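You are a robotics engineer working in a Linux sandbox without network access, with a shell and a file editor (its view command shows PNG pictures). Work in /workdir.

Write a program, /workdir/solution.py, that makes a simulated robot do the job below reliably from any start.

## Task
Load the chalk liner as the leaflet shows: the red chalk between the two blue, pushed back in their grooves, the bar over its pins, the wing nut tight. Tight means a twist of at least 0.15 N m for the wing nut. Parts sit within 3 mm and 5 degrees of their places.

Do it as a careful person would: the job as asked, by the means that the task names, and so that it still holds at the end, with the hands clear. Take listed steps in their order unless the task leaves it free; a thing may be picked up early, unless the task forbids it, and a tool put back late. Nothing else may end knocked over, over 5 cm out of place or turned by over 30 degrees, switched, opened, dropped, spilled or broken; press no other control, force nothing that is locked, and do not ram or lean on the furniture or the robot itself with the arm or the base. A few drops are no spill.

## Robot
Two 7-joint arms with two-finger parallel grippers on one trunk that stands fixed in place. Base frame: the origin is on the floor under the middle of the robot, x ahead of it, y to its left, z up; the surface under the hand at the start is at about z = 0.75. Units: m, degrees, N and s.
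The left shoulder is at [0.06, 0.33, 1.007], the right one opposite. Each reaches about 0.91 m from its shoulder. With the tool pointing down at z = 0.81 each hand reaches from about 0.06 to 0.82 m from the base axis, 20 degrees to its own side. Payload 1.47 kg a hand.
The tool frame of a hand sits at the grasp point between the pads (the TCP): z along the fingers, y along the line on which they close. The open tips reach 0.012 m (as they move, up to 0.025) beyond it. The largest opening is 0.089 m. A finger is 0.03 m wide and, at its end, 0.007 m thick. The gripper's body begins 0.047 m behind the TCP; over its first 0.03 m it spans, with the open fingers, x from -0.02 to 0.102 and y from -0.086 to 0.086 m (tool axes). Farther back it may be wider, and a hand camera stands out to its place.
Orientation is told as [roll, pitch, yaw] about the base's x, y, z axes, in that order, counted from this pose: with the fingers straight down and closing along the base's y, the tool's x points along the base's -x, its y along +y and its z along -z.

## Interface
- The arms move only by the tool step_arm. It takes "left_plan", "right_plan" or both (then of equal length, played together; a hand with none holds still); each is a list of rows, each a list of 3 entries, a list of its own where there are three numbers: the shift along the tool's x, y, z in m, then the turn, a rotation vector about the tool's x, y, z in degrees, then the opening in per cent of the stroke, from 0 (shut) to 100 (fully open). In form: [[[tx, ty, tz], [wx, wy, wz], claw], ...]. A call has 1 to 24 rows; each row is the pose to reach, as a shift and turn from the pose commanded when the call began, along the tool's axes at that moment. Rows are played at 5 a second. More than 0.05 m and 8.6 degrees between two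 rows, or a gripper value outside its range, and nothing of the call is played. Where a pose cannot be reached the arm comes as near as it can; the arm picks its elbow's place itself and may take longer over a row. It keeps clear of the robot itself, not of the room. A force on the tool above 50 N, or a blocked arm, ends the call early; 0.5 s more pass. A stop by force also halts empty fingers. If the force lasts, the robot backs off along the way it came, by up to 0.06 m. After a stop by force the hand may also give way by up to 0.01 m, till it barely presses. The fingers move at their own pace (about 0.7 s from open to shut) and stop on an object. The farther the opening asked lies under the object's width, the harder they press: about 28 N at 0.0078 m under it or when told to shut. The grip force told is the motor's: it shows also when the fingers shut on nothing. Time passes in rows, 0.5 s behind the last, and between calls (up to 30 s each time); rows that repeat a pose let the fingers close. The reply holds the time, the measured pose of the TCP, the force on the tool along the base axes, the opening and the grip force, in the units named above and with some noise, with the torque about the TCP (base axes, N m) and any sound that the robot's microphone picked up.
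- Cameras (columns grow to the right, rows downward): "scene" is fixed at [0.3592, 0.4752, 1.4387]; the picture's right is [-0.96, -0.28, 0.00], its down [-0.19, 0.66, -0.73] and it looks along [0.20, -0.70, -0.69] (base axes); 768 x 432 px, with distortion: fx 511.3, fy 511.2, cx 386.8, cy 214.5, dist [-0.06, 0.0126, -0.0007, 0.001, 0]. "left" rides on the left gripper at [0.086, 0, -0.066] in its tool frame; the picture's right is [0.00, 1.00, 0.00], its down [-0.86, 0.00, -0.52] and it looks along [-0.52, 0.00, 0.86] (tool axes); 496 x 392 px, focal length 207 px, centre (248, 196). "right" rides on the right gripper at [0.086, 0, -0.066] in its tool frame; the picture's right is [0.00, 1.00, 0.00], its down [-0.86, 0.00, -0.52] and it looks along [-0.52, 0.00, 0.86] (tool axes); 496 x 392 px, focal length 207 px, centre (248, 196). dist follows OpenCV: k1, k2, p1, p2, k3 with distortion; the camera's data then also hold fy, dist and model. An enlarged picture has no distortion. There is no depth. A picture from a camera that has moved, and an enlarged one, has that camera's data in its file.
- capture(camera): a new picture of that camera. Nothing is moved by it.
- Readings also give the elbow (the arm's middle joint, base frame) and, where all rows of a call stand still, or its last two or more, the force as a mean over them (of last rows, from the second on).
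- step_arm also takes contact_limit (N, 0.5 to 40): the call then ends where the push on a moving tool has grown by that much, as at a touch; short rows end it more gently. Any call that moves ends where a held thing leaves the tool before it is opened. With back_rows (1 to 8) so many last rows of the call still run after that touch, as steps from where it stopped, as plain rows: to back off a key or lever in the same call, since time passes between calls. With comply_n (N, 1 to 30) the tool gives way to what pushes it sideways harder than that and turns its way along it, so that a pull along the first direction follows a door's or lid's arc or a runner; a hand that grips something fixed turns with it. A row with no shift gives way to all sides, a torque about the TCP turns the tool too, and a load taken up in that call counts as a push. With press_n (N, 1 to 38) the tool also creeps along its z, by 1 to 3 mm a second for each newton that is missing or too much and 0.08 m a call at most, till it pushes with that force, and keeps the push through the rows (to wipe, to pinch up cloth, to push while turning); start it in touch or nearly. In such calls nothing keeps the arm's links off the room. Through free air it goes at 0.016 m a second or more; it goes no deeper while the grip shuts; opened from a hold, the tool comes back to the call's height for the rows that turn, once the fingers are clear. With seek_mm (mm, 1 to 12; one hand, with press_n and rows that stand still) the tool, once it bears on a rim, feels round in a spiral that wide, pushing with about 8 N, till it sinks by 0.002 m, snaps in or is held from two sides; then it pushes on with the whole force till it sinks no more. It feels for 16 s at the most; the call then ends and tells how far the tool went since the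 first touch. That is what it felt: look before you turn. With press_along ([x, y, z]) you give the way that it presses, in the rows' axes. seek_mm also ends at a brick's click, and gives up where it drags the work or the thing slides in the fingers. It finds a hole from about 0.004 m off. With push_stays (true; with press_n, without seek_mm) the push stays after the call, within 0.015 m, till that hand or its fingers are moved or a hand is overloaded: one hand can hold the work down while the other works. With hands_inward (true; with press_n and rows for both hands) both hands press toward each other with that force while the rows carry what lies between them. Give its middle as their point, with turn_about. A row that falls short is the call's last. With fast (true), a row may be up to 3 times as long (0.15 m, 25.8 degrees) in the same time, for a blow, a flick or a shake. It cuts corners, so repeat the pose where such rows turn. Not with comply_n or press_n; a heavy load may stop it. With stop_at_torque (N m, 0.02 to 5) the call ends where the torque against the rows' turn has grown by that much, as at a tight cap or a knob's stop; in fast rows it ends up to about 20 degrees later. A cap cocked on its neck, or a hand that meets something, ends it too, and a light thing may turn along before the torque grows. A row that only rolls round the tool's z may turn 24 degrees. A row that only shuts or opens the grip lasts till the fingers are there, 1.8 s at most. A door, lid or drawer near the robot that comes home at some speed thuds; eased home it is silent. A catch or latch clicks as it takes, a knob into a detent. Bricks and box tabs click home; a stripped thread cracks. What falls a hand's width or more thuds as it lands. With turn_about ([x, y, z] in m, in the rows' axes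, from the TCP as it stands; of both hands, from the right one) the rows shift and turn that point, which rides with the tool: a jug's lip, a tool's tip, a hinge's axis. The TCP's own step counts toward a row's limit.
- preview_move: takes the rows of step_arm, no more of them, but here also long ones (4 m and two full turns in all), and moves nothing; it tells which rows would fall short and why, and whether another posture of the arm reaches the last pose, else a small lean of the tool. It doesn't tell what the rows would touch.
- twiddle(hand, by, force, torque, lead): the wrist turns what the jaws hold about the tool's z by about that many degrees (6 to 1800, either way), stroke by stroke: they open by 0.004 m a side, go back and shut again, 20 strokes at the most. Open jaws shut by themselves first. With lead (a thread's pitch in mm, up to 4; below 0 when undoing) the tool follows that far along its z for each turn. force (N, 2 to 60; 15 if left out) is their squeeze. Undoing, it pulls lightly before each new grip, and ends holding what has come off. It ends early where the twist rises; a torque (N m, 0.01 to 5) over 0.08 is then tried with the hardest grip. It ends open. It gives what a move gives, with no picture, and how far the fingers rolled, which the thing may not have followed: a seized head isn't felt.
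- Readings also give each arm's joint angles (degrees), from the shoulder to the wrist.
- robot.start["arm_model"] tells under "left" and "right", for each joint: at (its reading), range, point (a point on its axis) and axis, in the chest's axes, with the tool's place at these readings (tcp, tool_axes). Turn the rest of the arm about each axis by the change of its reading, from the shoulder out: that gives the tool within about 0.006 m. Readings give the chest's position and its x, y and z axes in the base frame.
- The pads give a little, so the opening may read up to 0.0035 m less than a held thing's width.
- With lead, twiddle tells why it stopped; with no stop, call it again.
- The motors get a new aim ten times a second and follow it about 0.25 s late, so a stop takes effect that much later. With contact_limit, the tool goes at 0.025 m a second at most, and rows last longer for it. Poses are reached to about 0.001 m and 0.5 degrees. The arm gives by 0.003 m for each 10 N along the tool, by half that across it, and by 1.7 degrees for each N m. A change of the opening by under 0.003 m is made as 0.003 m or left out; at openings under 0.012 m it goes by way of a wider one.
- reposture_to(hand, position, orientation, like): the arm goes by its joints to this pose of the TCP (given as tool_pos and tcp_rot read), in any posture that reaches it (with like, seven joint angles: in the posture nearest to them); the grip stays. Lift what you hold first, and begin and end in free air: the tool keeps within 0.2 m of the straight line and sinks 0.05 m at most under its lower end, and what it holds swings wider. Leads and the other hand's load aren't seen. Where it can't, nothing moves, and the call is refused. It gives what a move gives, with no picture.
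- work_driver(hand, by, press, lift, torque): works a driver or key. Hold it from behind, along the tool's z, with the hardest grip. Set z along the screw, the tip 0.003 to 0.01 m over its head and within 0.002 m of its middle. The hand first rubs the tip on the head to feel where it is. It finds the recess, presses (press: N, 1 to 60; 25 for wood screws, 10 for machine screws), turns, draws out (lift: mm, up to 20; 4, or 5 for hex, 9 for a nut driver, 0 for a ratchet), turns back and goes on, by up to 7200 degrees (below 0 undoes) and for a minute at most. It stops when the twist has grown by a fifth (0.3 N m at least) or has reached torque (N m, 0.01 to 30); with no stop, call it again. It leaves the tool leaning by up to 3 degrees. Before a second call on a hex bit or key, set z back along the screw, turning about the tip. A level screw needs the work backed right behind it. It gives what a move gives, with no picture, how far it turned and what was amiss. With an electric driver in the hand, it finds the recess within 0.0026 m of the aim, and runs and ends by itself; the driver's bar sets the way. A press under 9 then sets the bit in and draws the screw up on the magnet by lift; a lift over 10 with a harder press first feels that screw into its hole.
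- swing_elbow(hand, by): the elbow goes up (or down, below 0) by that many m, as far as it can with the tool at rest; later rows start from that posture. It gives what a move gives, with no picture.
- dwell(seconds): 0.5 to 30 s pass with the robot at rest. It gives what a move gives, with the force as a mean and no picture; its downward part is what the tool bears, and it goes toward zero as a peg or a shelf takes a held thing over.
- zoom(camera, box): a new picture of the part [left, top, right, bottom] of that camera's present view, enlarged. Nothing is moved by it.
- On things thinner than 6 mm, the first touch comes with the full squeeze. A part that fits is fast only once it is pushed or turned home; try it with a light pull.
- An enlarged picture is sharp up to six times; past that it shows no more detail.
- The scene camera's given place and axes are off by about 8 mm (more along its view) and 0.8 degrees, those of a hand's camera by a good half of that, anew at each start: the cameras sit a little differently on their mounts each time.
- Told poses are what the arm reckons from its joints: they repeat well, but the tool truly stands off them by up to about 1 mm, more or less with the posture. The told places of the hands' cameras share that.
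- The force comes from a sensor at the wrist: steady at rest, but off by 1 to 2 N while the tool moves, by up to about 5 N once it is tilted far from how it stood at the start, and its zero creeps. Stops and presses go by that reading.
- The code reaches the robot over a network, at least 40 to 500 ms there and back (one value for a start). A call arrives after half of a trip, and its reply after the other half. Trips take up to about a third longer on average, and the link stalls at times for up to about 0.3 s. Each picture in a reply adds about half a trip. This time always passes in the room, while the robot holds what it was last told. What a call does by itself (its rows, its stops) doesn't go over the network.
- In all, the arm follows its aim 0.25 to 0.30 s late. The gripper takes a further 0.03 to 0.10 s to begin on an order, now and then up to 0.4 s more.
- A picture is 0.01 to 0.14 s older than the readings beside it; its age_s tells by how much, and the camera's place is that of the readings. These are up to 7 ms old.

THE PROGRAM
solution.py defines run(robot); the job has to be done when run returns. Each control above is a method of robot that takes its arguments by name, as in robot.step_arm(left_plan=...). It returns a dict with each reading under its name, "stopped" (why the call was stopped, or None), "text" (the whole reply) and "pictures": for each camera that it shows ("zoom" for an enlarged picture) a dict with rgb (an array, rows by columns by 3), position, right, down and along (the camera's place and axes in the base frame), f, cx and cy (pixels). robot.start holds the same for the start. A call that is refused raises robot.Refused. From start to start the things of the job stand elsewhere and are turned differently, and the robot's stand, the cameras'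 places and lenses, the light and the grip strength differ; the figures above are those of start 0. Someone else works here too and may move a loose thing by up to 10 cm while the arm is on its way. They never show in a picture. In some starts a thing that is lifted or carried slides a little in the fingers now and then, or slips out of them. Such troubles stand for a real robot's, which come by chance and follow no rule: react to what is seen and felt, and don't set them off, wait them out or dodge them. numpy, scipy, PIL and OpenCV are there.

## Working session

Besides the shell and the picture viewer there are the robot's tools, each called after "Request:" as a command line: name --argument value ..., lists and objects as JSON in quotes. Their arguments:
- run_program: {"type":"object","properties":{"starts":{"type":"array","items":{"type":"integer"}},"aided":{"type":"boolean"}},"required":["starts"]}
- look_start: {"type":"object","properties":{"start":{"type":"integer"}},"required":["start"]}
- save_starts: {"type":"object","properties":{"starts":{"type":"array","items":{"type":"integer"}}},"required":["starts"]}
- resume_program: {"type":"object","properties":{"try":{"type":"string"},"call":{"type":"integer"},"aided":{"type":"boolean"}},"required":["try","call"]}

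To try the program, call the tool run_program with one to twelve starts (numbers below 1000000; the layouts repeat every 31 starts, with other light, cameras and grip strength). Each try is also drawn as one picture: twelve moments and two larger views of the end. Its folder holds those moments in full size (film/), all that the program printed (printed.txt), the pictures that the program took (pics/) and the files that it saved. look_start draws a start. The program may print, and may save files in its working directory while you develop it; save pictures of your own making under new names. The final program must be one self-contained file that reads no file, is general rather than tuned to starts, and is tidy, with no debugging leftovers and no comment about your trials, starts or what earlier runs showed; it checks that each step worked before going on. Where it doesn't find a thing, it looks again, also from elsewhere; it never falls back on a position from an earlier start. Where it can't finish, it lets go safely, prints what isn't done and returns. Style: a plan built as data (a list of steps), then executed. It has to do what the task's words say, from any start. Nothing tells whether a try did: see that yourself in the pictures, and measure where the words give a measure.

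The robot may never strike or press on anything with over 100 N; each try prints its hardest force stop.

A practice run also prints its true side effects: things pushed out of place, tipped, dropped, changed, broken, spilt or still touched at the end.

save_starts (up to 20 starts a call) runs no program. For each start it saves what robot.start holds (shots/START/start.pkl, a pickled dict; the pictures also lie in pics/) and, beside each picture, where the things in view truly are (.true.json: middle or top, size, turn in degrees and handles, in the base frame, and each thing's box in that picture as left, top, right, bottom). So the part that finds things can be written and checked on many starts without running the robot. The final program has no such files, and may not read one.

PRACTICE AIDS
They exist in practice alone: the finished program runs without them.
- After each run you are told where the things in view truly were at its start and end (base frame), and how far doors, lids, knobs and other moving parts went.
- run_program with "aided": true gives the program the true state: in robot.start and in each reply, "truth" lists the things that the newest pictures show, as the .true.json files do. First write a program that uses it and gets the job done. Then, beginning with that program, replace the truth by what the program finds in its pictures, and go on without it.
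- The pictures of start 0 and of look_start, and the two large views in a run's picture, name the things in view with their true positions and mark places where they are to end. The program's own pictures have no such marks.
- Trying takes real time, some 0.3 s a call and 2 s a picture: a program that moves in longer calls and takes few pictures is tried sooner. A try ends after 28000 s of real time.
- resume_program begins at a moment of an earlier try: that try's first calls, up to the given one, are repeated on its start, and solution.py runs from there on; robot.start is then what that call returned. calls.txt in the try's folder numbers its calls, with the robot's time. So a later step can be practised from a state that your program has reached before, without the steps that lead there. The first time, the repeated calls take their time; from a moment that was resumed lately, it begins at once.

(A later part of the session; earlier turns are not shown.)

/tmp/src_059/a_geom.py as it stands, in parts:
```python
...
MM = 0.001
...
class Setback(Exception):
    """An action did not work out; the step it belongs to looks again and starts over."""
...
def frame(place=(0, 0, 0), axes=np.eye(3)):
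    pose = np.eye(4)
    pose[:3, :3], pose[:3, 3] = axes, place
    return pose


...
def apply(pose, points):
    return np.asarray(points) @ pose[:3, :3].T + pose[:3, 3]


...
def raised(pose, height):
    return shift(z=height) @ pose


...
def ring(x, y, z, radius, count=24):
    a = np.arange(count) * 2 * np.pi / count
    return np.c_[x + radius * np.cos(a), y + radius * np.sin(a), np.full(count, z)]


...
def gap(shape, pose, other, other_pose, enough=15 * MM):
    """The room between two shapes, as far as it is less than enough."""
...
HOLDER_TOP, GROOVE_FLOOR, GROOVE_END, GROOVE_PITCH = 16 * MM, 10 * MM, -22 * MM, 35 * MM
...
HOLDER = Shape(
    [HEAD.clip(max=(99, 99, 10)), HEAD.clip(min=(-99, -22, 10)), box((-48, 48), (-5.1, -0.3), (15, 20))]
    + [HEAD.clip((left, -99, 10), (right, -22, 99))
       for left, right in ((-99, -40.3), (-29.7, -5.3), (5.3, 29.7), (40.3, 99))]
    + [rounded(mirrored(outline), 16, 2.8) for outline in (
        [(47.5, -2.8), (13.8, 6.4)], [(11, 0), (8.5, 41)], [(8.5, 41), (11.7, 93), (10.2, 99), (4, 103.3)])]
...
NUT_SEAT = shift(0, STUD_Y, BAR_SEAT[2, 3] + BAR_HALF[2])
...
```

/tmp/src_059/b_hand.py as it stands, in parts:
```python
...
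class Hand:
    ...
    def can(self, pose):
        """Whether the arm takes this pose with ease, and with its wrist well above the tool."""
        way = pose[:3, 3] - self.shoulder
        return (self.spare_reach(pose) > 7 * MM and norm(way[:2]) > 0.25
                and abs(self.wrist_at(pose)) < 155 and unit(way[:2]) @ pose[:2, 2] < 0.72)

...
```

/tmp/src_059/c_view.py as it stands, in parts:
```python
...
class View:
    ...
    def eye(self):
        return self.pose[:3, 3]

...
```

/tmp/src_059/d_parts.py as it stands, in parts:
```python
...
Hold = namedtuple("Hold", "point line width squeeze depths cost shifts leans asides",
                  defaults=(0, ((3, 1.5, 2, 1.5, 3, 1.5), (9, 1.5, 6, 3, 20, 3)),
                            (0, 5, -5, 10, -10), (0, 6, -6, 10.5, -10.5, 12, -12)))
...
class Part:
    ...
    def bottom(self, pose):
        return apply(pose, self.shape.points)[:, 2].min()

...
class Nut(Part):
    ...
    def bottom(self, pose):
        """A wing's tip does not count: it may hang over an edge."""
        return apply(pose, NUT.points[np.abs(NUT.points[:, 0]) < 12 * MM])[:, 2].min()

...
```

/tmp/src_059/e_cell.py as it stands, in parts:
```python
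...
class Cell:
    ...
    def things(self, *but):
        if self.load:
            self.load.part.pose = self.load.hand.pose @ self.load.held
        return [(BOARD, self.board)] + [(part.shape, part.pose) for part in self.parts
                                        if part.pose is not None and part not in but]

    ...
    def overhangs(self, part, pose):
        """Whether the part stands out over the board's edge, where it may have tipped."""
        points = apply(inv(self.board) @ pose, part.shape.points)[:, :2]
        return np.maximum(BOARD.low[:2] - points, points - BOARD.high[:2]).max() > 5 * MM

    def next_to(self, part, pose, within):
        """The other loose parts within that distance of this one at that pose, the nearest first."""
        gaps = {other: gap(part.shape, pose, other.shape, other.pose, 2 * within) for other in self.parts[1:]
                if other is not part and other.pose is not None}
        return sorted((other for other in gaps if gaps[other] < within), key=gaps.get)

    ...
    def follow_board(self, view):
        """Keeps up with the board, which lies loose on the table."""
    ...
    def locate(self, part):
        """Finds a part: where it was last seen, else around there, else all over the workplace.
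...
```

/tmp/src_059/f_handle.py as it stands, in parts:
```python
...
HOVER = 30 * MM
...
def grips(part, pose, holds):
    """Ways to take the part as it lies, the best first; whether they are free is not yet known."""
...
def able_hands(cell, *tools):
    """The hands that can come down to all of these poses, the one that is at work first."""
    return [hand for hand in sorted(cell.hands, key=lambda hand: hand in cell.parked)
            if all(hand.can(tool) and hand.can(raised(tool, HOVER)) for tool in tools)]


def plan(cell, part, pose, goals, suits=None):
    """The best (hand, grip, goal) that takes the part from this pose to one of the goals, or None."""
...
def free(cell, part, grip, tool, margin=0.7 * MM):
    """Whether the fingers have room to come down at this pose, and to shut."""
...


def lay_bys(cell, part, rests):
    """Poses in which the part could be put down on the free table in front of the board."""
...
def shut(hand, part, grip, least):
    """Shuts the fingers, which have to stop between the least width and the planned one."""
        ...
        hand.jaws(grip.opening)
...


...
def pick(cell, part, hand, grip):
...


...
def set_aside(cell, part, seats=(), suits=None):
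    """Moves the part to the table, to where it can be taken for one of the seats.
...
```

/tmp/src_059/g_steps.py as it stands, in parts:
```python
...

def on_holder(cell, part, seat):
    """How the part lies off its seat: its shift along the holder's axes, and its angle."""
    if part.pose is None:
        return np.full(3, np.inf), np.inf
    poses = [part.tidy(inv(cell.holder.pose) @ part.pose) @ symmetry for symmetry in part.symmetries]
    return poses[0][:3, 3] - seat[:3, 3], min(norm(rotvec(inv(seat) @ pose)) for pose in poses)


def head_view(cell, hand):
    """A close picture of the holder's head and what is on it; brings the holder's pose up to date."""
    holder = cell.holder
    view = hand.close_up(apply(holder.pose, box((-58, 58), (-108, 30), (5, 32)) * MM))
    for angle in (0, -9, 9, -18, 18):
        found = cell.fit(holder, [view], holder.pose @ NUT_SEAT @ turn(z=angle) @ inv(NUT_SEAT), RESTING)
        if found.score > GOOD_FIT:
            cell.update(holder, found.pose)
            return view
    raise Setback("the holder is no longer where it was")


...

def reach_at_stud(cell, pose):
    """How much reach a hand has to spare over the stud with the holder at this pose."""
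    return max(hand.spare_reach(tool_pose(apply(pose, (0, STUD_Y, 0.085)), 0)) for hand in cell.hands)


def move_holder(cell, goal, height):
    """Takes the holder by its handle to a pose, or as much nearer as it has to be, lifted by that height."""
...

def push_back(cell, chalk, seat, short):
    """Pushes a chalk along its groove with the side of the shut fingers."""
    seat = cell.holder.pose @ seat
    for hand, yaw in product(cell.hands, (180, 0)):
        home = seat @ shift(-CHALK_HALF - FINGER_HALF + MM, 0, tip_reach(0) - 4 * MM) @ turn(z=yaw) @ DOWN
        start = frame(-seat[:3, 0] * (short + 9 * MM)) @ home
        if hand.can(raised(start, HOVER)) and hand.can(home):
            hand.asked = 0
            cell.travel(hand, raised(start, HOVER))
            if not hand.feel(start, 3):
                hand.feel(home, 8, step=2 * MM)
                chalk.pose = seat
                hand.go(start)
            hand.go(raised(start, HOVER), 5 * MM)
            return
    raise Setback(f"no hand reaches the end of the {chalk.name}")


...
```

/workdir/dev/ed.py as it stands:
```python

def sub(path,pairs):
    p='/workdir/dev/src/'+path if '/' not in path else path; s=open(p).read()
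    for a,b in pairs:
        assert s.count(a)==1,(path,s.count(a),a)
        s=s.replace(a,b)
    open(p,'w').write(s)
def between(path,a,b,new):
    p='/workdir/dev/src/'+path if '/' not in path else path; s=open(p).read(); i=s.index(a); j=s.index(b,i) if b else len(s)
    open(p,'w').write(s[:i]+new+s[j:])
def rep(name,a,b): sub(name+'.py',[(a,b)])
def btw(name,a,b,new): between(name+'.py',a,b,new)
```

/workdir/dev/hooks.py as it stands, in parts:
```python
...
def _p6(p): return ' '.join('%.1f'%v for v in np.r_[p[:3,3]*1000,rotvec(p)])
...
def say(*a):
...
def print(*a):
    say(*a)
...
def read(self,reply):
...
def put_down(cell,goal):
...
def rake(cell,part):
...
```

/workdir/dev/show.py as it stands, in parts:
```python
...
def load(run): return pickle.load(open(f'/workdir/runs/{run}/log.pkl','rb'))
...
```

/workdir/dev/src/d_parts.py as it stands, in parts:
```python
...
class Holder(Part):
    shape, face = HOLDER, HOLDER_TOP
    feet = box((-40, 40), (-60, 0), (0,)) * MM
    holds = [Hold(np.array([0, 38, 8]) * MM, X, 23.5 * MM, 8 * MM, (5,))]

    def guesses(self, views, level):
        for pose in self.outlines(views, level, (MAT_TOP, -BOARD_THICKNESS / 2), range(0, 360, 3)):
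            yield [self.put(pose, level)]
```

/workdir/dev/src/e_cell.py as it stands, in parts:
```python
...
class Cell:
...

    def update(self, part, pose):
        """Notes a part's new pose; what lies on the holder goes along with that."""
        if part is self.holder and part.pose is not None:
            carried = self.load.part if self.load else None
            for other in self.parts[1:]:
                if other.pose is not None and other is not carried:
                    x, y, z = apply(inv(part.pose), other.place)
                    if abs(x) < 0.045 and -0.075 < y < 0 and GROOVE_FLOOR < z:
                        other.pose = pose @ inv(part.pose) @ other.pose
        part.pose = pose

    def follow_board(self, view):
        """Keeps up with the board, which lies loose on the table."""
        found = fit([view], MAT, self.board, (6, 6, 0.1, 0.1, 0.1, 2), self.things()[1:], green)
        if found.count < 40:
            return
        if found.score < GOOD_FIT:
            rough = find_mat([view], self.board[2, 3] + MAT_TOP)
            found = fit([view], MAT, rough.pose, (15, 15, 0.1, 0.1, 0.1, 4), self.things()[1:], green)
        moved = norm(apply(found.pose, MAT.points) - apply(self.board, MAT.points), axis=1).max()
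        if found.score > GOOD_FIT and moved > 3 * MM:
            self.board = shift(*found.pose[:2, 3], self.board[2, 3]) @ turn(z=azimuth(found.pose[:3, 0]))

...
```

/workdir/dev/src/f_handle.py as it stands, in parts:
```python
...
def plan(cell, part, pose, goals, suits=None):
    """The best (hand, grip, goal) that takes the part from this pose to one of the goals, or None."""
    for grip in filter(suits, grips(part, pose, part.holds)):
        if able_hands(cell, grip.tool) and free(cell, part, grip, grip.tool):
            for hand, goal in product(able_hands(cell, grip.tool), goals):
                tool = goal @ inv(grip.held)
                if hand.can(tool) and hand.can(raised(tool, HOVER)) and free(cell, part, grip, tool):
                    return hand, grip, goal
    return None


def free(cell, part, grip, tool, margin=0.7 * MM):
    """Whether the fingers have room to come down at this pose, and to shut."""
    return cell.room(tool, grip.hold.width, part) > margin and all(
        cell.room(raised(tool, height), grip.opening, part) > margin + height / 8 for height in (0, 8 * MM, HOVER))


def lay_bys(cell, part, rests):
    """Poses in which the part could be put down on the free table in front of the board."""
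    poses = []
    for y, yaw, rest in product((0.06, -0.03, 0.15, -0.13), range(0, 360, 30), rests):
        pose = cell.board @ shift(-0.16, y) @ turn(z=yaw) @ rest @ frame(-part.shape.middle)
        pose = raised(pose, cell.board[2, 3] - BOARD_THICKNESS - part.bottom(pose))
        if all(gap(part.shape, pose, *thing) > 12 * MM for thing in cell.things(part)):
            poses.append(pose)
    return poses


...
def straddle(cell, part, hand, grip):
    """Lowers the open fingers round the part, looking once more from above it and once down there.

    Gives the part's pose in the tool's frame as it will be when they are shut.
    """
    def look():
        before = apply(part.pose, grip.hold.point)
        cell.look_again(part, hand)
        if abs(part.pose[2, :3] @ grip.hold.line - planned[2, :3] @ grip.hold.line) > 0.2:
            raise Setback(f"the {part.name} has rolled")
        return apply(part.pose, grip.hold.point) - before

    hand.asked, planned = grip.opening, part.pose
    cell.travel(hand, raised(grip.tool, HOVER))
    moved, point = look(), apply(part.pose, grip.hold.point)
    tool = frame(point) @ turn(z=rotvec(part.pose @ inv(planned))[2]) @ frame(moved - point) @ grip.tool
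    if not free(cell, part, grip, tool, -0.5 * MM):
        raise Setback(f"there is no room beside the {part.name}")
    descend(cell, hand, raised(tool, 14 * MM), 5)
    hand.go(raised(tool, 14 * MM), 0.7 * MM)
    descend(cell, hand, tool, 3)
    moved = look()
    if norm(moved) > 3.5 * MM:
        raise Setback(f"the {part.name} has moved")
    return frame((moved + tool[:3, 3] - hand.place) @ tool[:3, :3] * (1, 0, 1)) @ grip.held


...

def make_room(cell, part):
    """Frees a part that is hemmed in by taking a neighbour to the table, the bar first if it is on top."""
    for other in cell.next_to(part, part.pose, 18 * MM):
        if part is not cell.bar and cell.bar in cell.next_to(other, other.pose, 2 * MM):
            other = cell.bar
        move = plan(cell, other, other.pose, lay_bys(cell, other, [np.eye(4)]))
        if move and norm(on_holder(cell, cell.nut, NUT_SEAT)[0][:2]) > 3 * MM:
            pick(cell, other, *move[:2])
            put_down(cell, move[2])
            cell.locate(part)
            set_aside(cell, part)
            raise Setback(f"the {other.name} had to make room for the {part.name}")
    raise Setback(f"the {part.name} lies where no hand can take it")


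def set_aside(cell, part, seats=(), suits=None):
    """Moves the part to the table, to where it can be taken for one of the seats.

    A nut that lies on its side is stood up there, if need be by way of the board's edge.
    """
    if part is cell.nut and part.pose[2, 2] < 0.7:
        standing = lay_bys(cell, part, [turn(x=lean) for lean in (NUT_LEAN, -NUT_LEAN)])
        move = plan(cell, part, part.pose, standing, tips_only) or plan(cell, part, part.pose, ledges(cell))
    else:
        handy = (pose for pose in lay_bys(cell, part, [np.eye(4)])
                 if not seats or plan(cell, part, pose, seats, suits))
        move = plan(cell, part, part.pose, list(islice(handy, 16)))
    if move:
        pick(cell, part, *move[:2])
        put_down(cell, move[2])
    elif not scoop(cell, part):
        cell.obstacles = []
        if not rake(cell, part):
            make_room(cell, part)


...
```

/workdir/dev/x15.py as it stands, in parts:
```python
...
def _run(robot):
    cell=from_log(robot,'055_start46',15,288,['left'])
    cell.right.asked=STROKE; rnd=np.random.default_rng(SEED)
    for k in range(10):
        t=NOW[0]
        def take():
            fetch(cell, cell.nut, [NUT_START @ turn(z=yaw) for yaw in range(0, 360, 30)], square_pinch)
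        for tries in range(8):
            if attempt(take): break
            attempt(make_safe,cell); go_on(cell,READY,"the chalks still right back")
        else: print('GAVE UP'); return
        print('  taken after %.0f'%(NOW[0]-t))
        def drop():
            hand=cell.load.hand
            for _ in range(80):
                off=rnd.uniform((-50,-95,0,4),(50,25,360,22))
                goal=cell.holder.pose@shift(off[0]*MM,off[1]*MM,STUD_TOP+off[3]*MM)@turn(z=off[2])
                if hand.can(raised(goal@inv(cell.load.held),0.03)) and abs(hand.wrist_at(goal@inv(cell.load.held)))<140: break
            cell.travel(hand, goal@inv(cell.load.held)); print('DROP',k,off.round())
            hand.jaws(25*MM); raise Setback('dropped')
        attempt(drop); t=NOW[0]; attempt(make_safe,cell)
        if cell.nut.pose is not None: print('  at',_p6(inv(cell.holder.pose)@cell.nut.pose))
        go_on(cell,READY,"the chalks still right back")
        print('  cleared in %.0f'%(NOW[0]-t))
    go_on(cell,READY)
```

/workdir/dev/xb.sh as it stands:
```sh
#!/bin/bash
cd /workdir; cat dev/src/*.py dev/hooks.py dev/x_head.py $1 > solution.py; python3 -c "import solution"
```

```bash
cd /workdir; cat > /tmp/e.py <<'EOF'
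import sys; sys.path.insert(0,'dev')
from ed import *
g=open('dev/src/g_steps.py').read()
def cut(a,b):
    global g
    i=g.index(a); j=g.index(b,i); piece=g[i:j]; g=g[:i]+g[j:]; return piece
oh=cut('def on_holder(','def head_view(')
mh=cut('def reach_at_stud(','def push_back(')
open('dev/src/g_steps.py','w').write(g)
rep('f_handle','def make_room(cell, part):',oh+mh+'''def draw_off(cell, part):
    """Slides the holder away from a part that lies against it; tells whether it was slid."""
    def room(way):
        return gap(HOLDER, frame(way) @ holder.pose, part.shape, part.pose, 40 * MM)

    holder = cell.holder
    if part.bottom(part.pose) > holder.pose[2, 3] + 3 * MM or room(np.zeros(3)) > 20 * MM:
        return False
    others = cell.things(holder, part, *cell.riders(holder))
    ways = ring(0, 0, 0, 35 * MM)
    for way in sorted(ways, key=lambda way: -room(way) - 3 * room(way / 3))[:5]:
        goal = frame(way) @ holder.pose
        if (not cell.overhangs(holder, goal) and reach_at_stud(cell, goal) > 22 * MM
                and all(gap(HOLDER, raised(goal, 3 * MM), *other) > MM for other in others)
                and plan(cell, holder, holder.pose, [goal])):
            move_holder(cell, goal, 0)
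            return True
    return False


def make_room(cell, part):''')
btw('f_handle','def make_room(cell, part):','def set_aside(','''def make_room(cell, part):
    """Frees a part that is hemmed in by taking a neighbour to the table, the bar first if it is on top."""
    for other in cell.next_to(part, part.pose, 18 * MM):
        if part is not cell.bar and cell.bar in cell.next_to(other, other.pose, 2 * MM):
            other = cell.bar
        move = plan(cell, other, other.pose, lay_bys(cell, other, [np.eye(4)]))
        if move and norm(on_holder(cell, cell.nut, NUT_SEAT)[0][:2]) > 3 * MM:
            pick(cell, other, *move[:2])
            put_down(cell, move[2])
            cell.locate(part)
            set_aside(cell, part)
            raise Setback(f"the {other.name} had to make room for the {part.name}")
    raise Setback(f"the {part.name} lies where no hand can take it")


''')
rep('f_handle','''        if not rake(cell, part):
            make_room(cell, part)''','''        if not rake(cell, part) and not draw_off(cell, part):
            make_room(cell, part)''')
rep('f_handle','''        if able_hands(cell, grip.tool) and free(cell, part, grip, grip.tool):
            for hand, goal in product(able_hands(cell, grip.tool), goals):
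                tool = goal @ inv(grip.held)
                if hand.can(tool) and hand.can(raised(tool, HOVER)) and free(cell, part, grip, tool):
''','''        if able_hands(cell, grip.tool) and free(cell, [part], grip, grip.tool):
            for hand, goal in product(able_hands(cell, grip.tool), goals):
                tool = goal @ inv(grip.held)
                if hand.can(tool) and hand.can(raised(tool, HOVER)) and free(cell, moving, grip, tool):
''')
rep('f_handle','''    for grip in filter(suits, grips(part, pose, part.holds)):
''','''    moving = [part, *cell.riders(part)]
    for grip in filter(suits, grips(part, pose, part.holds)):
''')
btw('f_handle','def free(cell','def lay_bys(','''def free(cell, but, grip, tool, margin=0.7 * MM):
    """Whether, but for these parts, the fingers have room to come down at this pose, and to shut."""
    return cell.room(tool, grip.hold.width, *but) > margin and all(
        cell.room(raised(tool, height), grip.opening, *but) > margin + height / 8 for height in (0, 8 * MM, HOVER))


''')
rep('f_handle','free(cell, part, grip, tool, -0.5 * MM)','free(cell, [part], grip, tool, -0.5 * MM)')
rep('f_handle','able_hands(cell, grip.tool) and free(cell, part, grip, grip.tool):','able_hands(cell, grip.tool) and free(cell, [part], grip, grip.tool):')
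btw('e_cell','    def update(self, part, pose):','    def follow_board(','''    def riders(self, part):
        """The parts that go along with this one, as those that lie on the holder do."""
        if part is not self.holder or part.pose is None:
            return []
        places = {other: apply(inv(part.pose), other.place) for other in self.parts[1:]
                  if other.pose is not None and not (self.load and other is self.load.part)}
        return [other for other, (x, y, z) in places.items() if abs(x) < 0.045 and -0.075 < y < 0 and z > GROOVE_FLOOR]

    def update(self, part, pose):
        for other in self.riders(part):
            other.pose = pose @ inv(part.pose) @ other.pose
        part.pose = pose

''')
rep('d_parts','''    holds = [Hold(np.array([0, 38, 8]) * MM, X, 23.5 * MM, 8 * MM, (5,))]''','''    holds = [Hold(np.array([0, y, 8]) * MM, X, width * MM, 8 * MM, (5,), cost)
             for y, width, cost in ((38, 23.5, 0), (60, 25.7, 1.5), (82, 28, 2))]''')
EOF
python3 /tmp/e.py; grep -n "free(" dev/src/*.py dev/hooks.py; cat >> dev/hooks.py <<'EOF'
_do=draw_off
def draw_off(cell,part):
    p=cell.holder.pose; r=_do(cell,part); say('draw_off',part.name,r,((cell.holder.pose-p)[:3,3]*1000).round(1)); return r
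EOF
dev/xb.sh dev/x15.py; awk 'length>120' dev/src/*.py
```

```text
dev/src/f_handle.py:43:        if able_hands(cell, grip.tool) and free(cell, [part], grip, grip.tool):
dev/src/f_handle.py:46:                if hand.can(tool) and hand.can(raised(tool, HOVER)) and free(cell, moving, grip, tool):
dev/src/f_handle.py:51:def free(cell, but, grip, tool, margin=0.7 * MM):
dev/src/f_handle.py:105:    if not free(cell, [part], grip, tool, -0.5 * MM):
dev/src/f_handle.py:215:        if grip.cost < ways[0].cost + 2.5 and able_hands(cell, grip.tool) and free(cell, [part], grip, grip.tool):
```

Request:
resume_program --try "055_start46" --call 180 --aided true

```text
start 46: the program ran to its end; ended at 1704 s after 1057 calls; force stops 0; side effects: none; picture: runs/061_start46/film.png
truly, at the start (base frame, m): blue chalk middle [0.676, -0.185, 0.775], turned -90.0 degrees; red chalk middle [0.631, -0.185, 0.775], turned -90.0 degrees; blue chalk middle [0.721, -0.185, 0.775], turned -90.0 degrees; clamp bar middle [0.67, 0.22, 0.774], turned 180.0 degrees; wing nut middle [0.765, 0.22, 0.771], turned -90.0 degrees; cleaning drawer middle [0.463, -0.7, 0.637], slid to 0.0 (shut 0.0, open 0.27)
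truly, at the end (base frame, m): blue chalk middle [0.629, -0.068, 0.778], turned 89.0 degrees; red chalk middle [0.664, -0.068, 0.778], turned 89.0 degrees; blue chalk middle [0.698, -0.07, 0.778], turned 89.0 degrees; clamp bar middle [0.664, -0.029, 0.787], turned 179.0 degrees; wing nut middle [0.664, -0.019, 0.8], turned -147.0 degrees; index card middle [0.76, 0.42, 0.751], turned -87.0 degrees
truly, parts that move: cleaning drawer slides from 0 (shut) to 270 (open) mm: 0 at the start, 0 to 0 on the way, 0 at the end; stationery drawer slides from 0 (shut) to 270 (open) mm: 0 at the start, 0 to 0 on the way, 0 at the end; white-clipped folder cover turns from 0 (shut) to 182 (open) degrees: -0 at the start, -0 to -0 on the way, -0 at the end; manila folder cover turns from 0 (shut) to 182 (open) degrees: -0 at the start, -0 to -0 on the way, -0 at the end; navy folder cover turns from 0 (shut) to 182 (open) degrees: -0 at the start, -0 to -0 on the way, -0 at the end
[302]   taken after 15
[308] DROP 0 [-41. -43. 172.   7.]
[309]   setback: dropped
[312]   at -40.0 -43.1 28.1 0.3 -0.4 172.6
[331]   cleared in 22
[343]   taken after 12
[346] DROP 1 [ -7. -25. 266.  21.]
[348]   setback: dropped
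[349]   at -8.2 -25.1 28.8 -3.9 -4.0 -94.6
[409]   cleared in 61
[426]   taken after 17
[436] DROP 2 [-22. -17. 251.   9.]
[437]   setback: dropped
[440]   at -23.3 -18.5 28.1 0.1 -0.2 -109.4
[457]   cleared in 21
[469]   taken after 12
[474] DROP 3 [-50.  22. 107.  10.]
[475]   setback: dropped
[478]   at -49.5 23.4 -0.3 -0.2 -0.3 107.4
[496]   cleared in 21
[512]   taken after 16
[516] DROP 4 [-47. -10. 135.   6.]
[517]   setback: dropped
[528]   at -77.6 -19.0 9.5 -94.6 -102.7 57.1
[554]   cleared in 37
[635]   taken after 82
[640] DROP 5 [16. 17. 75. 15.]
[641]   setback: dropped
[648]   at 21.3 16.9 6.5 60.8 71.9 52.3
[675]   setback: the fingers did not shut on the holder
[702]   setback: the fingers did not shut on the holder
[752]   cleared in 111
[848]   taken after 96
[858] DROP 6 [-20.  -6. 260.   8.]
[859]   setback: dropped
[862]   at -20.0 -6.9 28.0 -0.0 -0.2 -98.1
[880]   cleared in 22
[892]   taken after 12
[894] DROP 7 [-32.  -5. 271.  14.]
[895]   setback: dropped
[904]   at -30.8 6.0 8.2 -29.4 47.0 92.3
[981]   cleared in 86
[1108]   taken after 128
[1113] DROP 8 [-42. -72.  77.  19.]
[1114]   setback: dropped
[1126]   at -119.8 -70.8 -3.8 118.9 -22.1 -12.2
[1148]   cleared in 34
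[1159]   setback: the wing nut is no longer where it was
[1260]   taken after 112
[1268] DROP 9 [-37. -59. 177.  19.]
[1269]   setback: dropped
[1270]   at -38.2 -59.2 19.9 0.4 -28.7 -1.0
[1327]   cleared in 58
```

```bash
cd /workdir; grep -v "^\[......\] \(done\|==\)" runs/061_start46/trace.txt | cut -c1-220 | grep -v "on_holder\|see holder\|see .* chalk\|see bar" | awk -F'[][]' '$2+0>640 && $2+0<790'; grep -n "draw_off" runs/061_start46/trace.txt; ls runs/061_start46; grep -n " 67[0-9]\.\| 70[0-3]\." runs/061_start46/calls.txt
```

```text
[ 641.1]     play [0. 0. 0.] z 850.3 F [ 0.13 -0.21 -0.12]
[ 641.1]   setback: dropped
[ 647.5]   confirm wing nut #110 True best 0.56 694.4 42.9 769.9 60.7 72.3 52.7
[ 647.5]   at 21.3 16.9 6.5 60.8 71.9 52.3
[ 652.1]   confirm holder #111 True best 0.77 674.7 24.7 763.3 -0.2 -0.1 0.4
[ 653.8]   confirm wing nut #112 True best 0.56 694.3 42.7 769.9 60.7 72.2 52.6
[ 653.8] scoop wing nut
[ 653.8] rake wing nut False
[ 653.8] pick holder left cost 0.32 w 23.5 tool [674.4  73.2 791. ] z [ 0.  0. -1.] x [ 0.01 -1.    0.  ] held 48.5 -0.0 27.7 127.2 -127.2 -0.2 [ -2.  68.  63.  46. -56.  87. -62.]
[ 675.2]   setback: the fingers did not shut on the holder
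[ 679.4]   confirm holder #115 True best 0.77 674.3 25.1 763.3 -0.1 0.0 0.8
[ 681.1]   confirm wing nut #116 True best 0.64 694.1 43.0 769.9 60.3 72.9 53.2
[ 681.1] scoop wing nut
[ 681.1] rake wing nut False
[ 681.1] pick holder left cost 0.32 w 23.5 tool [673.6  73.6 791. ] z [-0. -0. -1.] x [ 0.01 -1.    0.  ] held 48.5 0.0 27.7 127.2 -127.2 -0.1 [ -7.  64.  61.  57. -52.  83. -39.]
[ 701.5]   setback: the fingers did not shut on the holder
[ 705.2]   confirm holder #119 True best 0.77 674.1 25.1 763.3 -0.1 -0.0 1.1
[ 706.7]   confirm wing nut #120 True best 0.63 694.2 43.2 769.9 60.3 72.8 53.0
[ 706.7] scoop wing nut
[ 706.7] rake wing nut False
[ 706.7] pick holder left cost 0.18 w 23.5 tool [673.2  69.1 791. ] z [ 0.  0. -1.] x [ 0.02 -1.    0.  ] held 44.0 0.0 27.7 127.2 -127.2 -0.1 [ -7.  64.  62.  58. -53.  83. -38.]
[ 734.9]   confirm holder #123 True best 0.76 656.1 -5.8 763.3 -0.2 -0.0 1.3
[ 734.9] draw_off wing nut True [-18.  -30.9   0. ]
[ 751.7]   cleared in 111
[ 754.4]   confirm wing nut #135 True best 0.63 694.1 43.8 769.9 61.0 72.0 52.1
[ 754.4] pick wing nut left cost 1.50 w 17.3 tool [702.7  42.8 789.4] z [-0.  0. -1.] x [0.12 0.99 0.  ] held 0.0 -8.7 19.5 -89.3 -12.7 -12.7 [-10.  61.  62.  64. -51.  80. -16.]
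[ 766.0]   see wing nut #136 True score 0.62 n 155 moved [ 0.5 -1.6  0. ] at 694.6 42.2 769.9 61.0 72.2 52.5
[ 771.1]   see wing nut #137 True score 0.69 n 185 moved [ 0.1 -0.3  0.1] at 694.7 41.9 770.0 60.6 72.5 53.1
[ 774.2]   held #138 1.0 -8.2 19.6 -89.1 -10.9 -12.4 score ['0.73', '0.69'] w 17.2 [  8.  66.  38.  48. -35.  74. 120.]
[ 774.2] put_down 596.2 160.5 768.9 -16.7 118.7 118.7 tool z [ 0.02  0.01 -1.  ] x [-1.    0.02 -0.02] wrist_at 149
[ 785.3]   held #139 0.8 -8.3 19.9 -88.4 -10.4 -11.3 score ['0.76', '0.76'] w 17.2 [ -41.   65.   78.  102.  -68.   73. -126.]
[ 789.3] STOP left stopped in row 8 (left hand): the force on the tool changed by as much as was asked; the commanded pose now li at [596.9 168.5 786.9] F [ 0.3 -0.7  0.4] M [0.1  0.07 0.01]
420:[ 734.9] draw_off wing nut True [-18.  -30.9   0. ]
calls.txt
film
film.png
log.pkl
pics
printed.txt
solution.py
trace.txt
492:492 670.8 s step_arm
493:493 672.5 s step_arm
494:494 672.7 s zoom
495:495 674.1 s step_arm
496:496 675.2 s step_arm
497:497 676.8 s step_arm
498:498 678.3 s step_arm
499:499 679.4 s step_arm
500:500 679.7 s zoom
510:510 700.4 s step_arm
511:511 701.5 s step_arm
512:512 703.0 s step_arm
```

```bash
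cd /workdir; cat > /tmp/e.py <<'EOF'
import sys; sys.path.insert(0,'dev')
from ed import *
rep('d_parts','''    holds = [Hold(np.array([0, y, 8]) * MM, X, width * MM, 8 * MM, (5,), cost)
             for y, width, cost in ((38, 23.5, 0), (60, 25.7, 1.5), (82, 28, 2))]''','''    holds = [Hold(np.array([0, y, 8]) * MM, X, (20.5 + y / 9) * MM, 9 * MM, (5,), abs(y - 38) / 25, asides=(0,))
             for y in range(32, 81, 6)]''')
EOF
python3 /tmp/e.py; cat >> dev/hooks.py <<'EOF'
_sh=shut
def shut(hand,part,grip,least):
    j=hand.jaws
    def jaws(o):
        j(o); say('  jaws %.1f -> %.1f'%(o*1000,hand.opening*1000),'sq',hand.squeeze,'planned %.1f'%(grip.hold.width*1000))
    hand.jaws=jaws
    try: _sh(hand,part,grip,least)
    finally: del hand.jaws
EOF
sed -e 's/SEED=3/SEED=11/' -e 's/off=rnd.uniform((-50,-95,0,4),(50,25,360,22))/off=rnd.uniform((-45,-8,0,2),(45,45,360,22))/' -e 's/range(10)/range(8)/' dev/x15.py > dev/x16.py
python3 - <<'EOF'
p='/workdir/dev/x16.py'; s=open(p).read()
s=s.replace("        def drop():","        def drop():")
s=s.replace("        print('  cleared in %.0f'%(NOW[0]-t))\n","        print('  cleared in %.0f'%(NOW[0]-t), _p6(cell.holder.pose))\n")
open(p,'w').write(s)
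EOF
dev/xb.sh dev/x16.py
```

```text
(no output)
```

Request:
resume_program --try "055_start46" --call 180 --aided true

```text
start 46: the program ran to its end; ended at 2500 s after 1550 calls; force stops 0; side effects: none; picture: runs/062_start46/film.png
truly, at the start (base frame, m): blue chalk middle [0.676, -0.185, 0.775], turned -90.0 degrees; red chalk middle [0.631, -0.185, 0.775], turned -90.0 degrees; blue chalk middle [0.721, -0.185, 0.775], turned -90.0 degrees; clamp bar middle [0.67, 0.22, 0.774], turned 180.0 degrees; wing nut middle [0.765, 0.22, 0.771], turned -90.0 degrees; cleaning drawer middle [0.463, -0.7, 0.637], slid to 0.0 (shut 0.0, open 0.27)
truly, at the end (base frame, m): blue chalk middle [0.659, -0.097, 0.778], turned 81.0 degrees; red chalk middle [0.693, -0.102, 0.778], turned 81.0 degrees; blue chalk middle [0.728, -0.108, 0.778], turned 81.0 degrees; clamp bar middle [0.699, -0.063, 0.787], turned 171.0 degrees; wing nut middle [0.701, -0.054, 0.8], turned -71.0 degrees; index card middle [0.76, 0.42, 0.751], turned -87.0 degrees
truly, parts that move: cleaning drawer slides from 0 (shut) to 270 (open) mm: 0 at the start, 0 to 0 on the way, 0 at the end; stationery drawer slides from 0 (shut) to 270 (open) mm: 0 at the start, 0 to 0 on the way, 0 at the end; manila folder cover turns from 0 (shut) to 182 (open) degrees: -0 at the start, -0 to -0 on the way, -0 at the end; white-clipped folder cover turns from 0 (shut) to 182 (open) degrees: -0 at the start, -0 to -0 on the way, -0 at the end; navy folder cover turns from 0 (shut) to 182 (open) degrees: -0 at the start, -0 to -0 on the way, -0 at the end
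[303]   taken after 15
[308] DROP 0 [-33.  18. 217.   3.]
[310]   setback: dropped
[312]   at -33.6 19.8 0.2 0.1 0.5 -154.7
[330]   cleared in 20 673.0 25.0 763.5 -0.0 0.1 0.5
[345]   setback: the fingers did not shut on the wing nut
[384]   setback: the fingers did not shut on the wing nut
[429]   setback: the fingers did not shut on the wing nut
[494]   setback: the wing nut lies where no hand can take it
[607]   setback: the wing nut lies where no hand can take it
[636]   setback: the fingers did not shut on the wing nut
[708]   setback: the fingers met something on their way down
[760]   setback: the fingers met something on their way down
[767]   setback: the wing nut lies where no hand can take it
[789]   setback: the fingers met something on their way down
[795]   setback: the wing nut lies where no hand can take it
[898]   taken after 568
[902] DROP 1 [-32.  41.  25.   5.]
[903]   setback: dropped
[906]   at -31.7 40.2 0.2 0.0 0.1 25.5
[924]   cleared in 22 672.2 22.7 763.3 0.1 -0.1 1.5
[938]   taken after 13
[942] DROP 2 [15.  7. 50. 18.]
[944]   setback: dropped
[950]   at 43.4 30.2 9.8 36.9 -139.5 -80.3
[971]   cleared in 27 672.1 22.9 763.3 0.0 -0.1 1.6
[1157]   taken after 187
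[1162] DROP 3 [-13.  23.  85.  18.]
[1163]   setback: dropped
[1168]   at -18.9 24.5 9.9 91.3 -89.9 -51.8
[1257]   setback: the bar had to make room for the wing nut
[1316]   cleared in 153 683.0 -9.2 763.4 -0.1 -0.0 1.5
[1402]   taken after 86
[1407] DROP 4 [-38.  39. 155.   5.]
[1408]   setback: dropped
[1416]   at -42.3 29.5 10.0 118.4 -24.2 -14.0
[1436]   cleared in 28 682.8 -9.0 763.4 -0.1 0.0 1.6
[1482]   setback: the wing nut has rolled
[1593]   taken after 157
[1602] DROP 5 [-42.   3. 124.  11.]
[1603]   setback: dropped
[1610]   at -24.0 9.2 6.5 5.3 -111.9 -105.9
[1664]   setback: the wing nut lies where no hand can take it
[1817]   cleared in 214 691.6 -43.5 763.4 -0.1 -0.2 2.5
[1923]   taken after 106
[1931] DROP 6 [-31.  45. 165.  16.]
[1932]   setback: dropped
[1933]   at -30.9 44.8 -2.2 -0.6 -1.7 166.1
[1990]   cleared in 58 691.5 -43.3 763.4 -0.1 -0.1 2.5
[2008]   taken after 18
[2013] DROP 7 [-40.  -6. 305.  14.]
[2014]   setback: dropped
[2022]   at -33.1 13.3 6.6 -2.4 114.3 110.8
[2078]   cleared in 64 691.0 -42.9 763.4 -0.0 0.2 2.6
```

```bash
cd /workdir; grep -v "^\[......\] \(done\|==\)" runs/062_start46/trace.txt | cut -c1-200 | grep -v "on_holder\|see holder\|see .* chalk\|see bar\|confirm holder\|SHORT" | awk -F'[][]' '$2+0>329 && $2+0<900' | head -120
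```

```text
[ 329.8]   cleared in 20 673.0 25.0 763.5 -0.0 0.1 0.5
[ 331.4]   confirm wing nut #17 True best 0.64 639.9 44.8 763.4 0.3 0.6 -154.3
[ 331.4] pick wing nut left cost 4.19 w 2.8 tool [640.3  49.4 800.8] z [ 0.43  0.04 -0.9 ] x [0.79 0.46 0.4 ] held -17.4 -0.0 33.5 -0.0 156.3 0.0 [ -4.  48.  51.  80. -38.  70.  90.]
[ 337.2]   see wing nut #18 True score 0.60 n 168 moved [ 1.3 -0.4 -0. ] at 641.3 44.4 763.4 -0.1 0.2 -154.3
[ 342.5] STOP left stopped in row 5 (left hand): the force on the tool changed by as much as was asked; the commanded pose now li at [642.3  48.8 801.9] F [0.3 0.8 0.7] M [-0.06  0.1  -0.03]
[ 342.5]   see wing nut #19 True score 0.62 n 183 moved [ 0.   0.1 -0. ] at 641.3 44.5 763.4 0.4 0.1 -154.7
[ 344.0]   jaws 0.0 -> 0.0 sq 20.1 planned 2.8
[ 345.1]   jaws 12.8 -> 12.7 sq 0.0 planned 2.8
[ 345.1]   setback: the fingers did not shut on the wing nut
[ 368.8]   confirm wing nut #32 True best 0.63 640.6 44.8 763.4 0.3 0.7 -156.8
[ 368.8] pick wing nut left cost 4.19 w 2.8 tool [641.2  49.3 800.8] z [ 0.43  0.02 -0.9 ] x [0.81 0.42 0.4 ] held -17.4 -0.0 33.5 -0.0 156.3 0.0 [ -4.  48.  50.  80. -37.  70.  90.]
[ 375.6]   see wing nut #33 True score 0.60 n 181 moved [ 0.8  0.  -0.1] at 641.4 44.9 763.4 -0.0 0.2 -157.2
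[ 380.9] STOP left stopped in row 5 (left hand): the force on the tool changed by as much as was asked; the commanded pose now li at [642.1  48.4 802.1] F [-0.1  0.1  0.4] M [0.03 0.04 0.01]
[ 380.9]   see wing nut #34 True score 0.62 n 183 moved [ 0.1 -0.2  0. ] at 641.5 44.7 763.4 0.5 0.0 -156.9
[ 382.4]   jaws 0.0 -> 0.0 sq 22.4 planned 2.8
[ 383.5]   jaws 12.8 -> 12.7 sq 0.0 planned 2.8
[ 383.5]   setback: the fingers did not shut on the wing nut
[ 390.0]   confirm wing nut #36 True best 0.57 640.8 44.5 763.4 0.5 -0.2 21.1
[ 411.0]   confirm wing nut #48 True best 0.63 640.8 44.6 763.4 0.3 -0.2 21.3
[ 411.0] pick wing nut left cost 4.19 w 2.8 tool [641.4  49.2 800.8] z [ 0.44  0.   -0.9 ] x [-0.83 -0.4  -0.4 ] held 17.4 0.0 33.5 0.0 -156.2 0.0 [ -4.  47.  50.  80. -37.  69.  90.]
[ 421.8]   see wing nut #49 True score 0.64 n 196 moved [0.1 0.1 0.1] at 640.9 44.7 763.5 0.0 0.1 20.8
[ 426.8]   see wing nut #50 True score 0.62 n 184 moved [-0.1  0.2  0. ] at 640.8 44.9 763.5 -0.1 0.1 20.8
[ 428.3]   jaws 0.0 -> 0.0 sq 23.0 planned 2.8
[ 429.4]   jaws 12.8 -> 12.7 sq 0.2 planned 2.8
[ 429.4]   setback: the fingers did not shut on the wing nut
[ 452.2]   confirm wing nut #63 True best 0.65 641.7 44.0 763.4 0.1 -0.0 20.3
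[ 452.2] scoop wing nut
[ 452.2] rake wing nut False
[ 452.2] draw_off wing nut False [0. 0. 0.]
[ 452.2] pick bar left cost 0.40 w 45.0 tool [673.5   2.3 808.5] z [ 0. -0. -1.] x [-1.   -0.01  0.  ] held -0.0 -0.0 21.0 -0.0 180.0 0.0 [-17.  56.  64.  77. -50.  76. -53.]
[ 477.3]   jaws 37.0 -> 45.2 sq 27.8 planned 45.0
[ 478.8]   held #66 -0.2 0.2 21.6 0.1 -179.5 -0.4 score ['0.85', '0.85'] w 45.2 [   2.   72.   66.   53.  -61.   83. -131.]
[ 478.8] put_down 514.7 85.4 754.4 0.0 0.0 0.0 tool z [ 0.01  0.   -1.  ] x [-1.   -0.   -0.01] wrist_at 137
[ 484.3]   held #67 -0.1 0.3 21.6 0.0 -179.5 0.0 score ['0.89', '0.89'] w 45.2 [ -34.   58.   75.  113.  -64.   66. -112.]
[ 488.3] STOP left stopped in row 6 (left hand): the force on the tool changed by as much as was asked; the commanded pose now li at [514.9  85.7 774.6] F [0.  0.1 0. ] M [-0.03  0.06 -0.01]
[ 493.8]   confirm wing nut #68 True best 0.63 641.8 43.7 763.4 -0.0 0.1 20.4
[ 493.8] scoop wing nut
[ 493.8] rake wing nut False
[ 493.8] draw_off wing nut False [0. 0. 0.]
[ 493.8]   setback: the wing nut lies where no hand can take it
[ 509.6]   confirm wing nut #70 True best 0.63 641.6 43.4 763.4 -0.0 0.1 20.4
[ 521.2]   confirm bar #77 True best 0.88 515.3 85.7 753.5 -0.8 0.1 0.5
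[ 521.2] pick bar left cost 0.80 w 45.0 tool [515.3  86.  775.4] z [ 0.   -0.01 -1.  ] x [-1.   -0.01  0.  ] held 0.0 0.0 21.8 0.0 -179.9 -0.0 [-42.  42.  76. 115. -48.  62. -44.]
[ 532.8]   jaws 37.0 -> 45.2 sq 27.6 planned 45.0
[ 534.3]   held #80 -0.5 0.3 22.6 -0.1 179.9 -0.2 score ['0.88', '0.88'] w 45.2 [ -35.   59.   75.  113.  -65.   66. -111.]
[ 539.5]   held #82 -0.4 0.3 22.7 0.0 -179.8 0.8 score ['0.86', '0.86'] w 45.2 [   3.   71.   65.   51.  -59.   84. -132.]
[ 542.3]   held #84 -0.4 0.3 22.7 0.1 -179.8 0.8 score ['0.86', '0.86'] w 45.2 [   2.   71.   65.   53.  -60.   82. -131.]
[ 546.6] STOP left stopped in row 5 (left hand): the force on the tool changed by as much as was asked; the commanded pose now li at [673.5   1.  825.5] F [ 0.2 -0.5  0.2] M [ 0.05  0.04 -0.01]
[ 546.6]   lower ended 16.4 above
[ 547.6]   held #86 -0.4 0.3 22.7 0.0 -179.8 1.0 score ['0.87', '0.87'] w 45.2 [   2.   71.   64.   53.  -60.   82. -130.]
[ 552.2]   lower ended 0.7 above
[ 564.3]   confirm wing nut #91 True best 0.66 641.6 44.1 763.4 -0.0 0.1 20.6
[ 564.3] scoop wing nut
[ 564.3] rake wing nut False
[ 564.3] draw_off wing nut False [0. 0. 0.]
[ 564.3] pick bar left cost 0.40 w 45.0 tool [673.    1.9 808.3] z [-0.  0. -1.] x [-1.   -0.01  0.  ] held 0.0 -0.0 21.0 -0.0 180.0 0.0 [-16.  56.  63.  76. -49.  77. -53.]
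[ 588.8]   jaws 37.0 -> 45.2 sq 27.6 planned 45.0
[ 591.1]   held #94 -0.2 0.2 21.9 -0.3 -179.8 -0.3 score ['0.84', '0.84'] w 45.2 [   3.   71.   63.   52.  -58.   82. -131.]
[ 591.1] put_down 514.7 85.4 754.4 0.0 0.0 0.0 tool z [ 0.  0. -1.] x [-1.  0. -0.] wrist_at 137
[ 597.8]   held #95 -0.2 0.3 21.8 -0.3 -179.8 -0.4 score ['0.89', '0.89'] w 45.2 [ -34.   57.   75.  113.  -64.   66. -112.]
[ 601.7] STOP left stopped in row 6 (left hand): the force on the tool changed by as much as was asked; the commanded pose now li at [515.6  85.8 774.7] F [0.2 0.  0.3] M [-0.02  0.09  0.  ]
[ 607.1]   confirm wing nut #96 True best 0.67 641.7 43.7 763.5 0.1 0.1 20.5
[ 607.1] scoop wing nut
[ 607.1] rake wing nut False
[ 607.1] draw_off wing nut False [0. 0. 0.]
[ 607.1]   setback: the wing nut lies where no hand can take it
[ 623.8]   confirm wing nut #98 True best 0.63 641.5 43.4 763.4 -0.1 0.2 20.6
[ 623.8] pick wing nut left cost 2.31 w 2.8 tool [642.5  43.8 800.5] z [ 0.38  0.14 -0.91] x [-0.86 -0.32 -0.41] held 16.0 -0.0 33.5 -0.0 -155.8 0.0 [-10.  63.  65.  64. -54.  82. -95.]
[ 628.1]   see wing nut #99 True score 0.61 n 163 moved [-0.2  0.9  0.1] at 641.3 44.3 763.6 0.0 -0.1 20.5
[ 633.1]   see wing nut #100 True score 0.61 n 162 moved [-0.1  0.1  0. ] at 641.3 44.4 763.6 0.0 0.0 20.1
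[ 634.7] STOP left stopped in row 1 (left hand): the held thing left the tool; the commanded pose is now the measured one at [641.9  44.6 800.5] F [ 0.31 -0.06  0.72] M [0.01 0.03 0.  ]
[ 634.7]   jaws 0.0 -> 0.0 sq 22.3 planned 2.8
[ 635.8]   jaws 12.8 -> 12.7 sq 0.1 planned 2.8
[ 635.8]   setback: the fingers did not shut on the wing nut
[ 652.0]   confirm bar #108 True best 0.88 514.9 85.5 753.6 -0.8 0.1 0.3
[ 652.0] pick bar left cost 0.80 w 45.0 tool [514.8  85.8 775.5] z [ 0.   -0.01 -1.  ] x [-1.   -0.01  0.  ] held -0.0 0.0 21.8 0.0 -179.9 -0.0 [-42.  42.  75. 115. -48.  62. -44.]
[ 664.7]   jaws 37.0 -> 45.2 sq 27.8 planned 45.0
[ 666.3]   held #111 -1.0 0.3 21.9 0.2 180.0 -1.5 score ['0.90', '0.90'] w 45.2 [ -35.   60.   75.  113.  -65.   65. -111.]
[ 671.4]   held #113 -1.0 0.3 22.0 0.2 180.0 -1.5 score ['0.86', '0.86'] w 45.2 [   1.   71.   66.   54.  -60.   82. -131.]
[ 674.4]   held #115 -1.0 0.3 22.0 0.2 179.9 -1.5 score ['0.87', '0.87'] w 45.2 [   2.   71.   65.   53.  -60.   82. -131.]
[ 679.2] STOP left stopped in row 7 (left hand): the force on the tool changed by as much as was asked; the commanded pose now li at [673.3   1.9 820. ] F [ 0.3 -0.1  0. ] M [ 0.01  0.06 -0.01]
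[ 679.2]   lower ended 11.7 above
[ 680.5]   held #117 -1.0 0.3 22.0 -0.2 -180.0 1.5 score ['0.86', '0.86'] w 45.2 [   2.   71.   65.   52.  -59.   82. -131.]
[ 686.2]   lower ended 1.0 above
[ 698.5]   confirm wing nut #122 True best 0.69 642.4 43.8 763.4 -0.1 0.1 14.9
[ 698.5] pick wing nut left cost 1.39 w 2.8 tool [638.3  44.7 798.5] z [-0.08 -0.11 -0.99] x [-0.96 -0.25  0.1 ] held -7.4 0.0 34.6 0.0 174.1 -0.0 [-16.  56.  63.  77. -50.  76. -53.]
[ 703.5]   see wing nut #123 True score 0.66 n 197 moved [-0.5  0.3  0.1] at 642.0 44.1 763.5 0.2 0.4 15.0
[ 708.4] STOP left stopped in row 5 (left hand): the force on the tool changed by as much as was asked; the commanded pose now li at [639.   45.3 806.2] F [-0.2  0.2  0.4] M [ 0.06  0.02 -0.01]
[ 708.4]   setback: the fingers met something on their way down
[ 712.9]   confirm wing nut #125 True best 0.65 642.6 43.1 763.4 -0.1 0.1 14.9
[ 712.9] scoop wing nut
[ 712.9] rake wing nut False
[ 712.9] draw_off wing nut False [0. 0. 0.]
[ 712.9] pick bar left cost 0.40 w 45.0 tool [673.4   0.7 808.7] z [ 0. -0. -1.] x [-1.   -0.02  0.  ] held 0.0 0.0 21.0 0.0 -179.9 -0.0 [-10.  62.  64.  64. -54.  82. -94.]
[ 735.1]   jaws 37.0 -> 44.7 sq 27.6 planned 45.0
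[ 736.6]   held #128 -0.8 0.3 21.4 -0.6 -179.8 0.5 score ['0.87', '0.87'] w 44.7 [   2.   70.   62.   53.  -57.   81. -131.]
[ 736.6] put_down 514.7 85.4 754.4 0.0 0.0 0.0 tool z [ 0.   -0.01 -1.  ] x [-1.    0.01 -0.  ] wrist_at 137
[ 741.9]   held #129 -0.8 0.3 21.4 -0.7 -179.8 0.5 score ['0.89', '0.89'] w 44.7 [ -34.   56.   74.  113.  -62.   64. -113.]
[ 745.8] STOP left stopped in row 6 (left hand): the force on the tool changed by as much as was asked; the commanded pose now li at [514.3  85.6 774.3] F [ 0.2 -0.2  0.2] M [-0.01  0.05  0.01]
[ 751.9]   confirm wing nut #130 True best 0.69 642.9 43.2 763.5 0.2 0.1 15.0
[ 751.9] pick wing nut left cost 0.18 w 2.8 tool [637.2  41.5 798.1] z [-0.  0. -1.] x [-0.97 -0.26  0.  ] held -6.0 0.0 34.7 0.0 -179.9 -0.0 [  -5.   64.   63.   57.  -54.   84. -117.]
[ 754.9]   see wing nut #131 True score 0.73 n 201 moved [-0.8  0.9  0. ] at 642.1 44.1 763.5 -0.2 0.2 15.0
[ 760.2] STOP left stopped in row 5 (left hand): the force on the tool changed by as much as was asked; the commanded pose now li at [635.9  42.8 800.3] F [ 0.4 -0.2  0.2] M [0.07 0.04 0.  ]
[ 760.2]   setback: the fingers met something on their way down
[ 767.2]   confirm wing nut #133 True best 0.61 642.6 43.3 763.4 -0.1 0.0 14.9
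[ 767.2] scoop wing nut
[ 767.2] rake wing nut False
[ 767.2] draw_off wing nut False [0. 0. 0.]
[ 767.2]   setback: the wing nut lies where no hand can take it
[ 780.9]   confirm wing nut #135 True best 0.63 642.4 43.1 763.4 -0.1 0.1 15.0
[ 780.9] pick wing nut left cost 0.18 w 2.8 tool [636.6  41.6 798.1] z [ 0. -0. -1.] x [-0.97 -0.26  0.  ] held -6.0 0.0 34.7 0.0 -179.9 -0.0 [ -8.  61.  61.  63. -51.  81. -96.]
[ 783.8]   see wing nut #136 True score 0.64 n 176 moved [-0.4  0.8  0. ] at 642.0 43.9 763.5 0.0 0.3 15.1
[ 789.0] STOP left stopped in row 5 (left hand): the force on the tool changed by as much as was asked; the commanded pose now li at [636.7  42.1 800. ] F [0.1 0.  0.5] M [0.03 0.03 0.  ]
[ 789.0]   setback: the fingers met something on their way down
[ 795.0]   confirm wing nut #138 True best 0.62 642.3 43.0 763.4 -0.1 0.0 14.9
[ 795.0] scoop wing nut
[ 795.0] rake wing nut False
[ 795.0] draw_off wing nut False [0. 0. 0.]
[ 795.0]   setback: the wing nut lies where no hand can take it
[ 808.4]   confirm wing nut #140 True best 0.64 642.5 43.4 763.4 -0.1 -0.1 14.9
```

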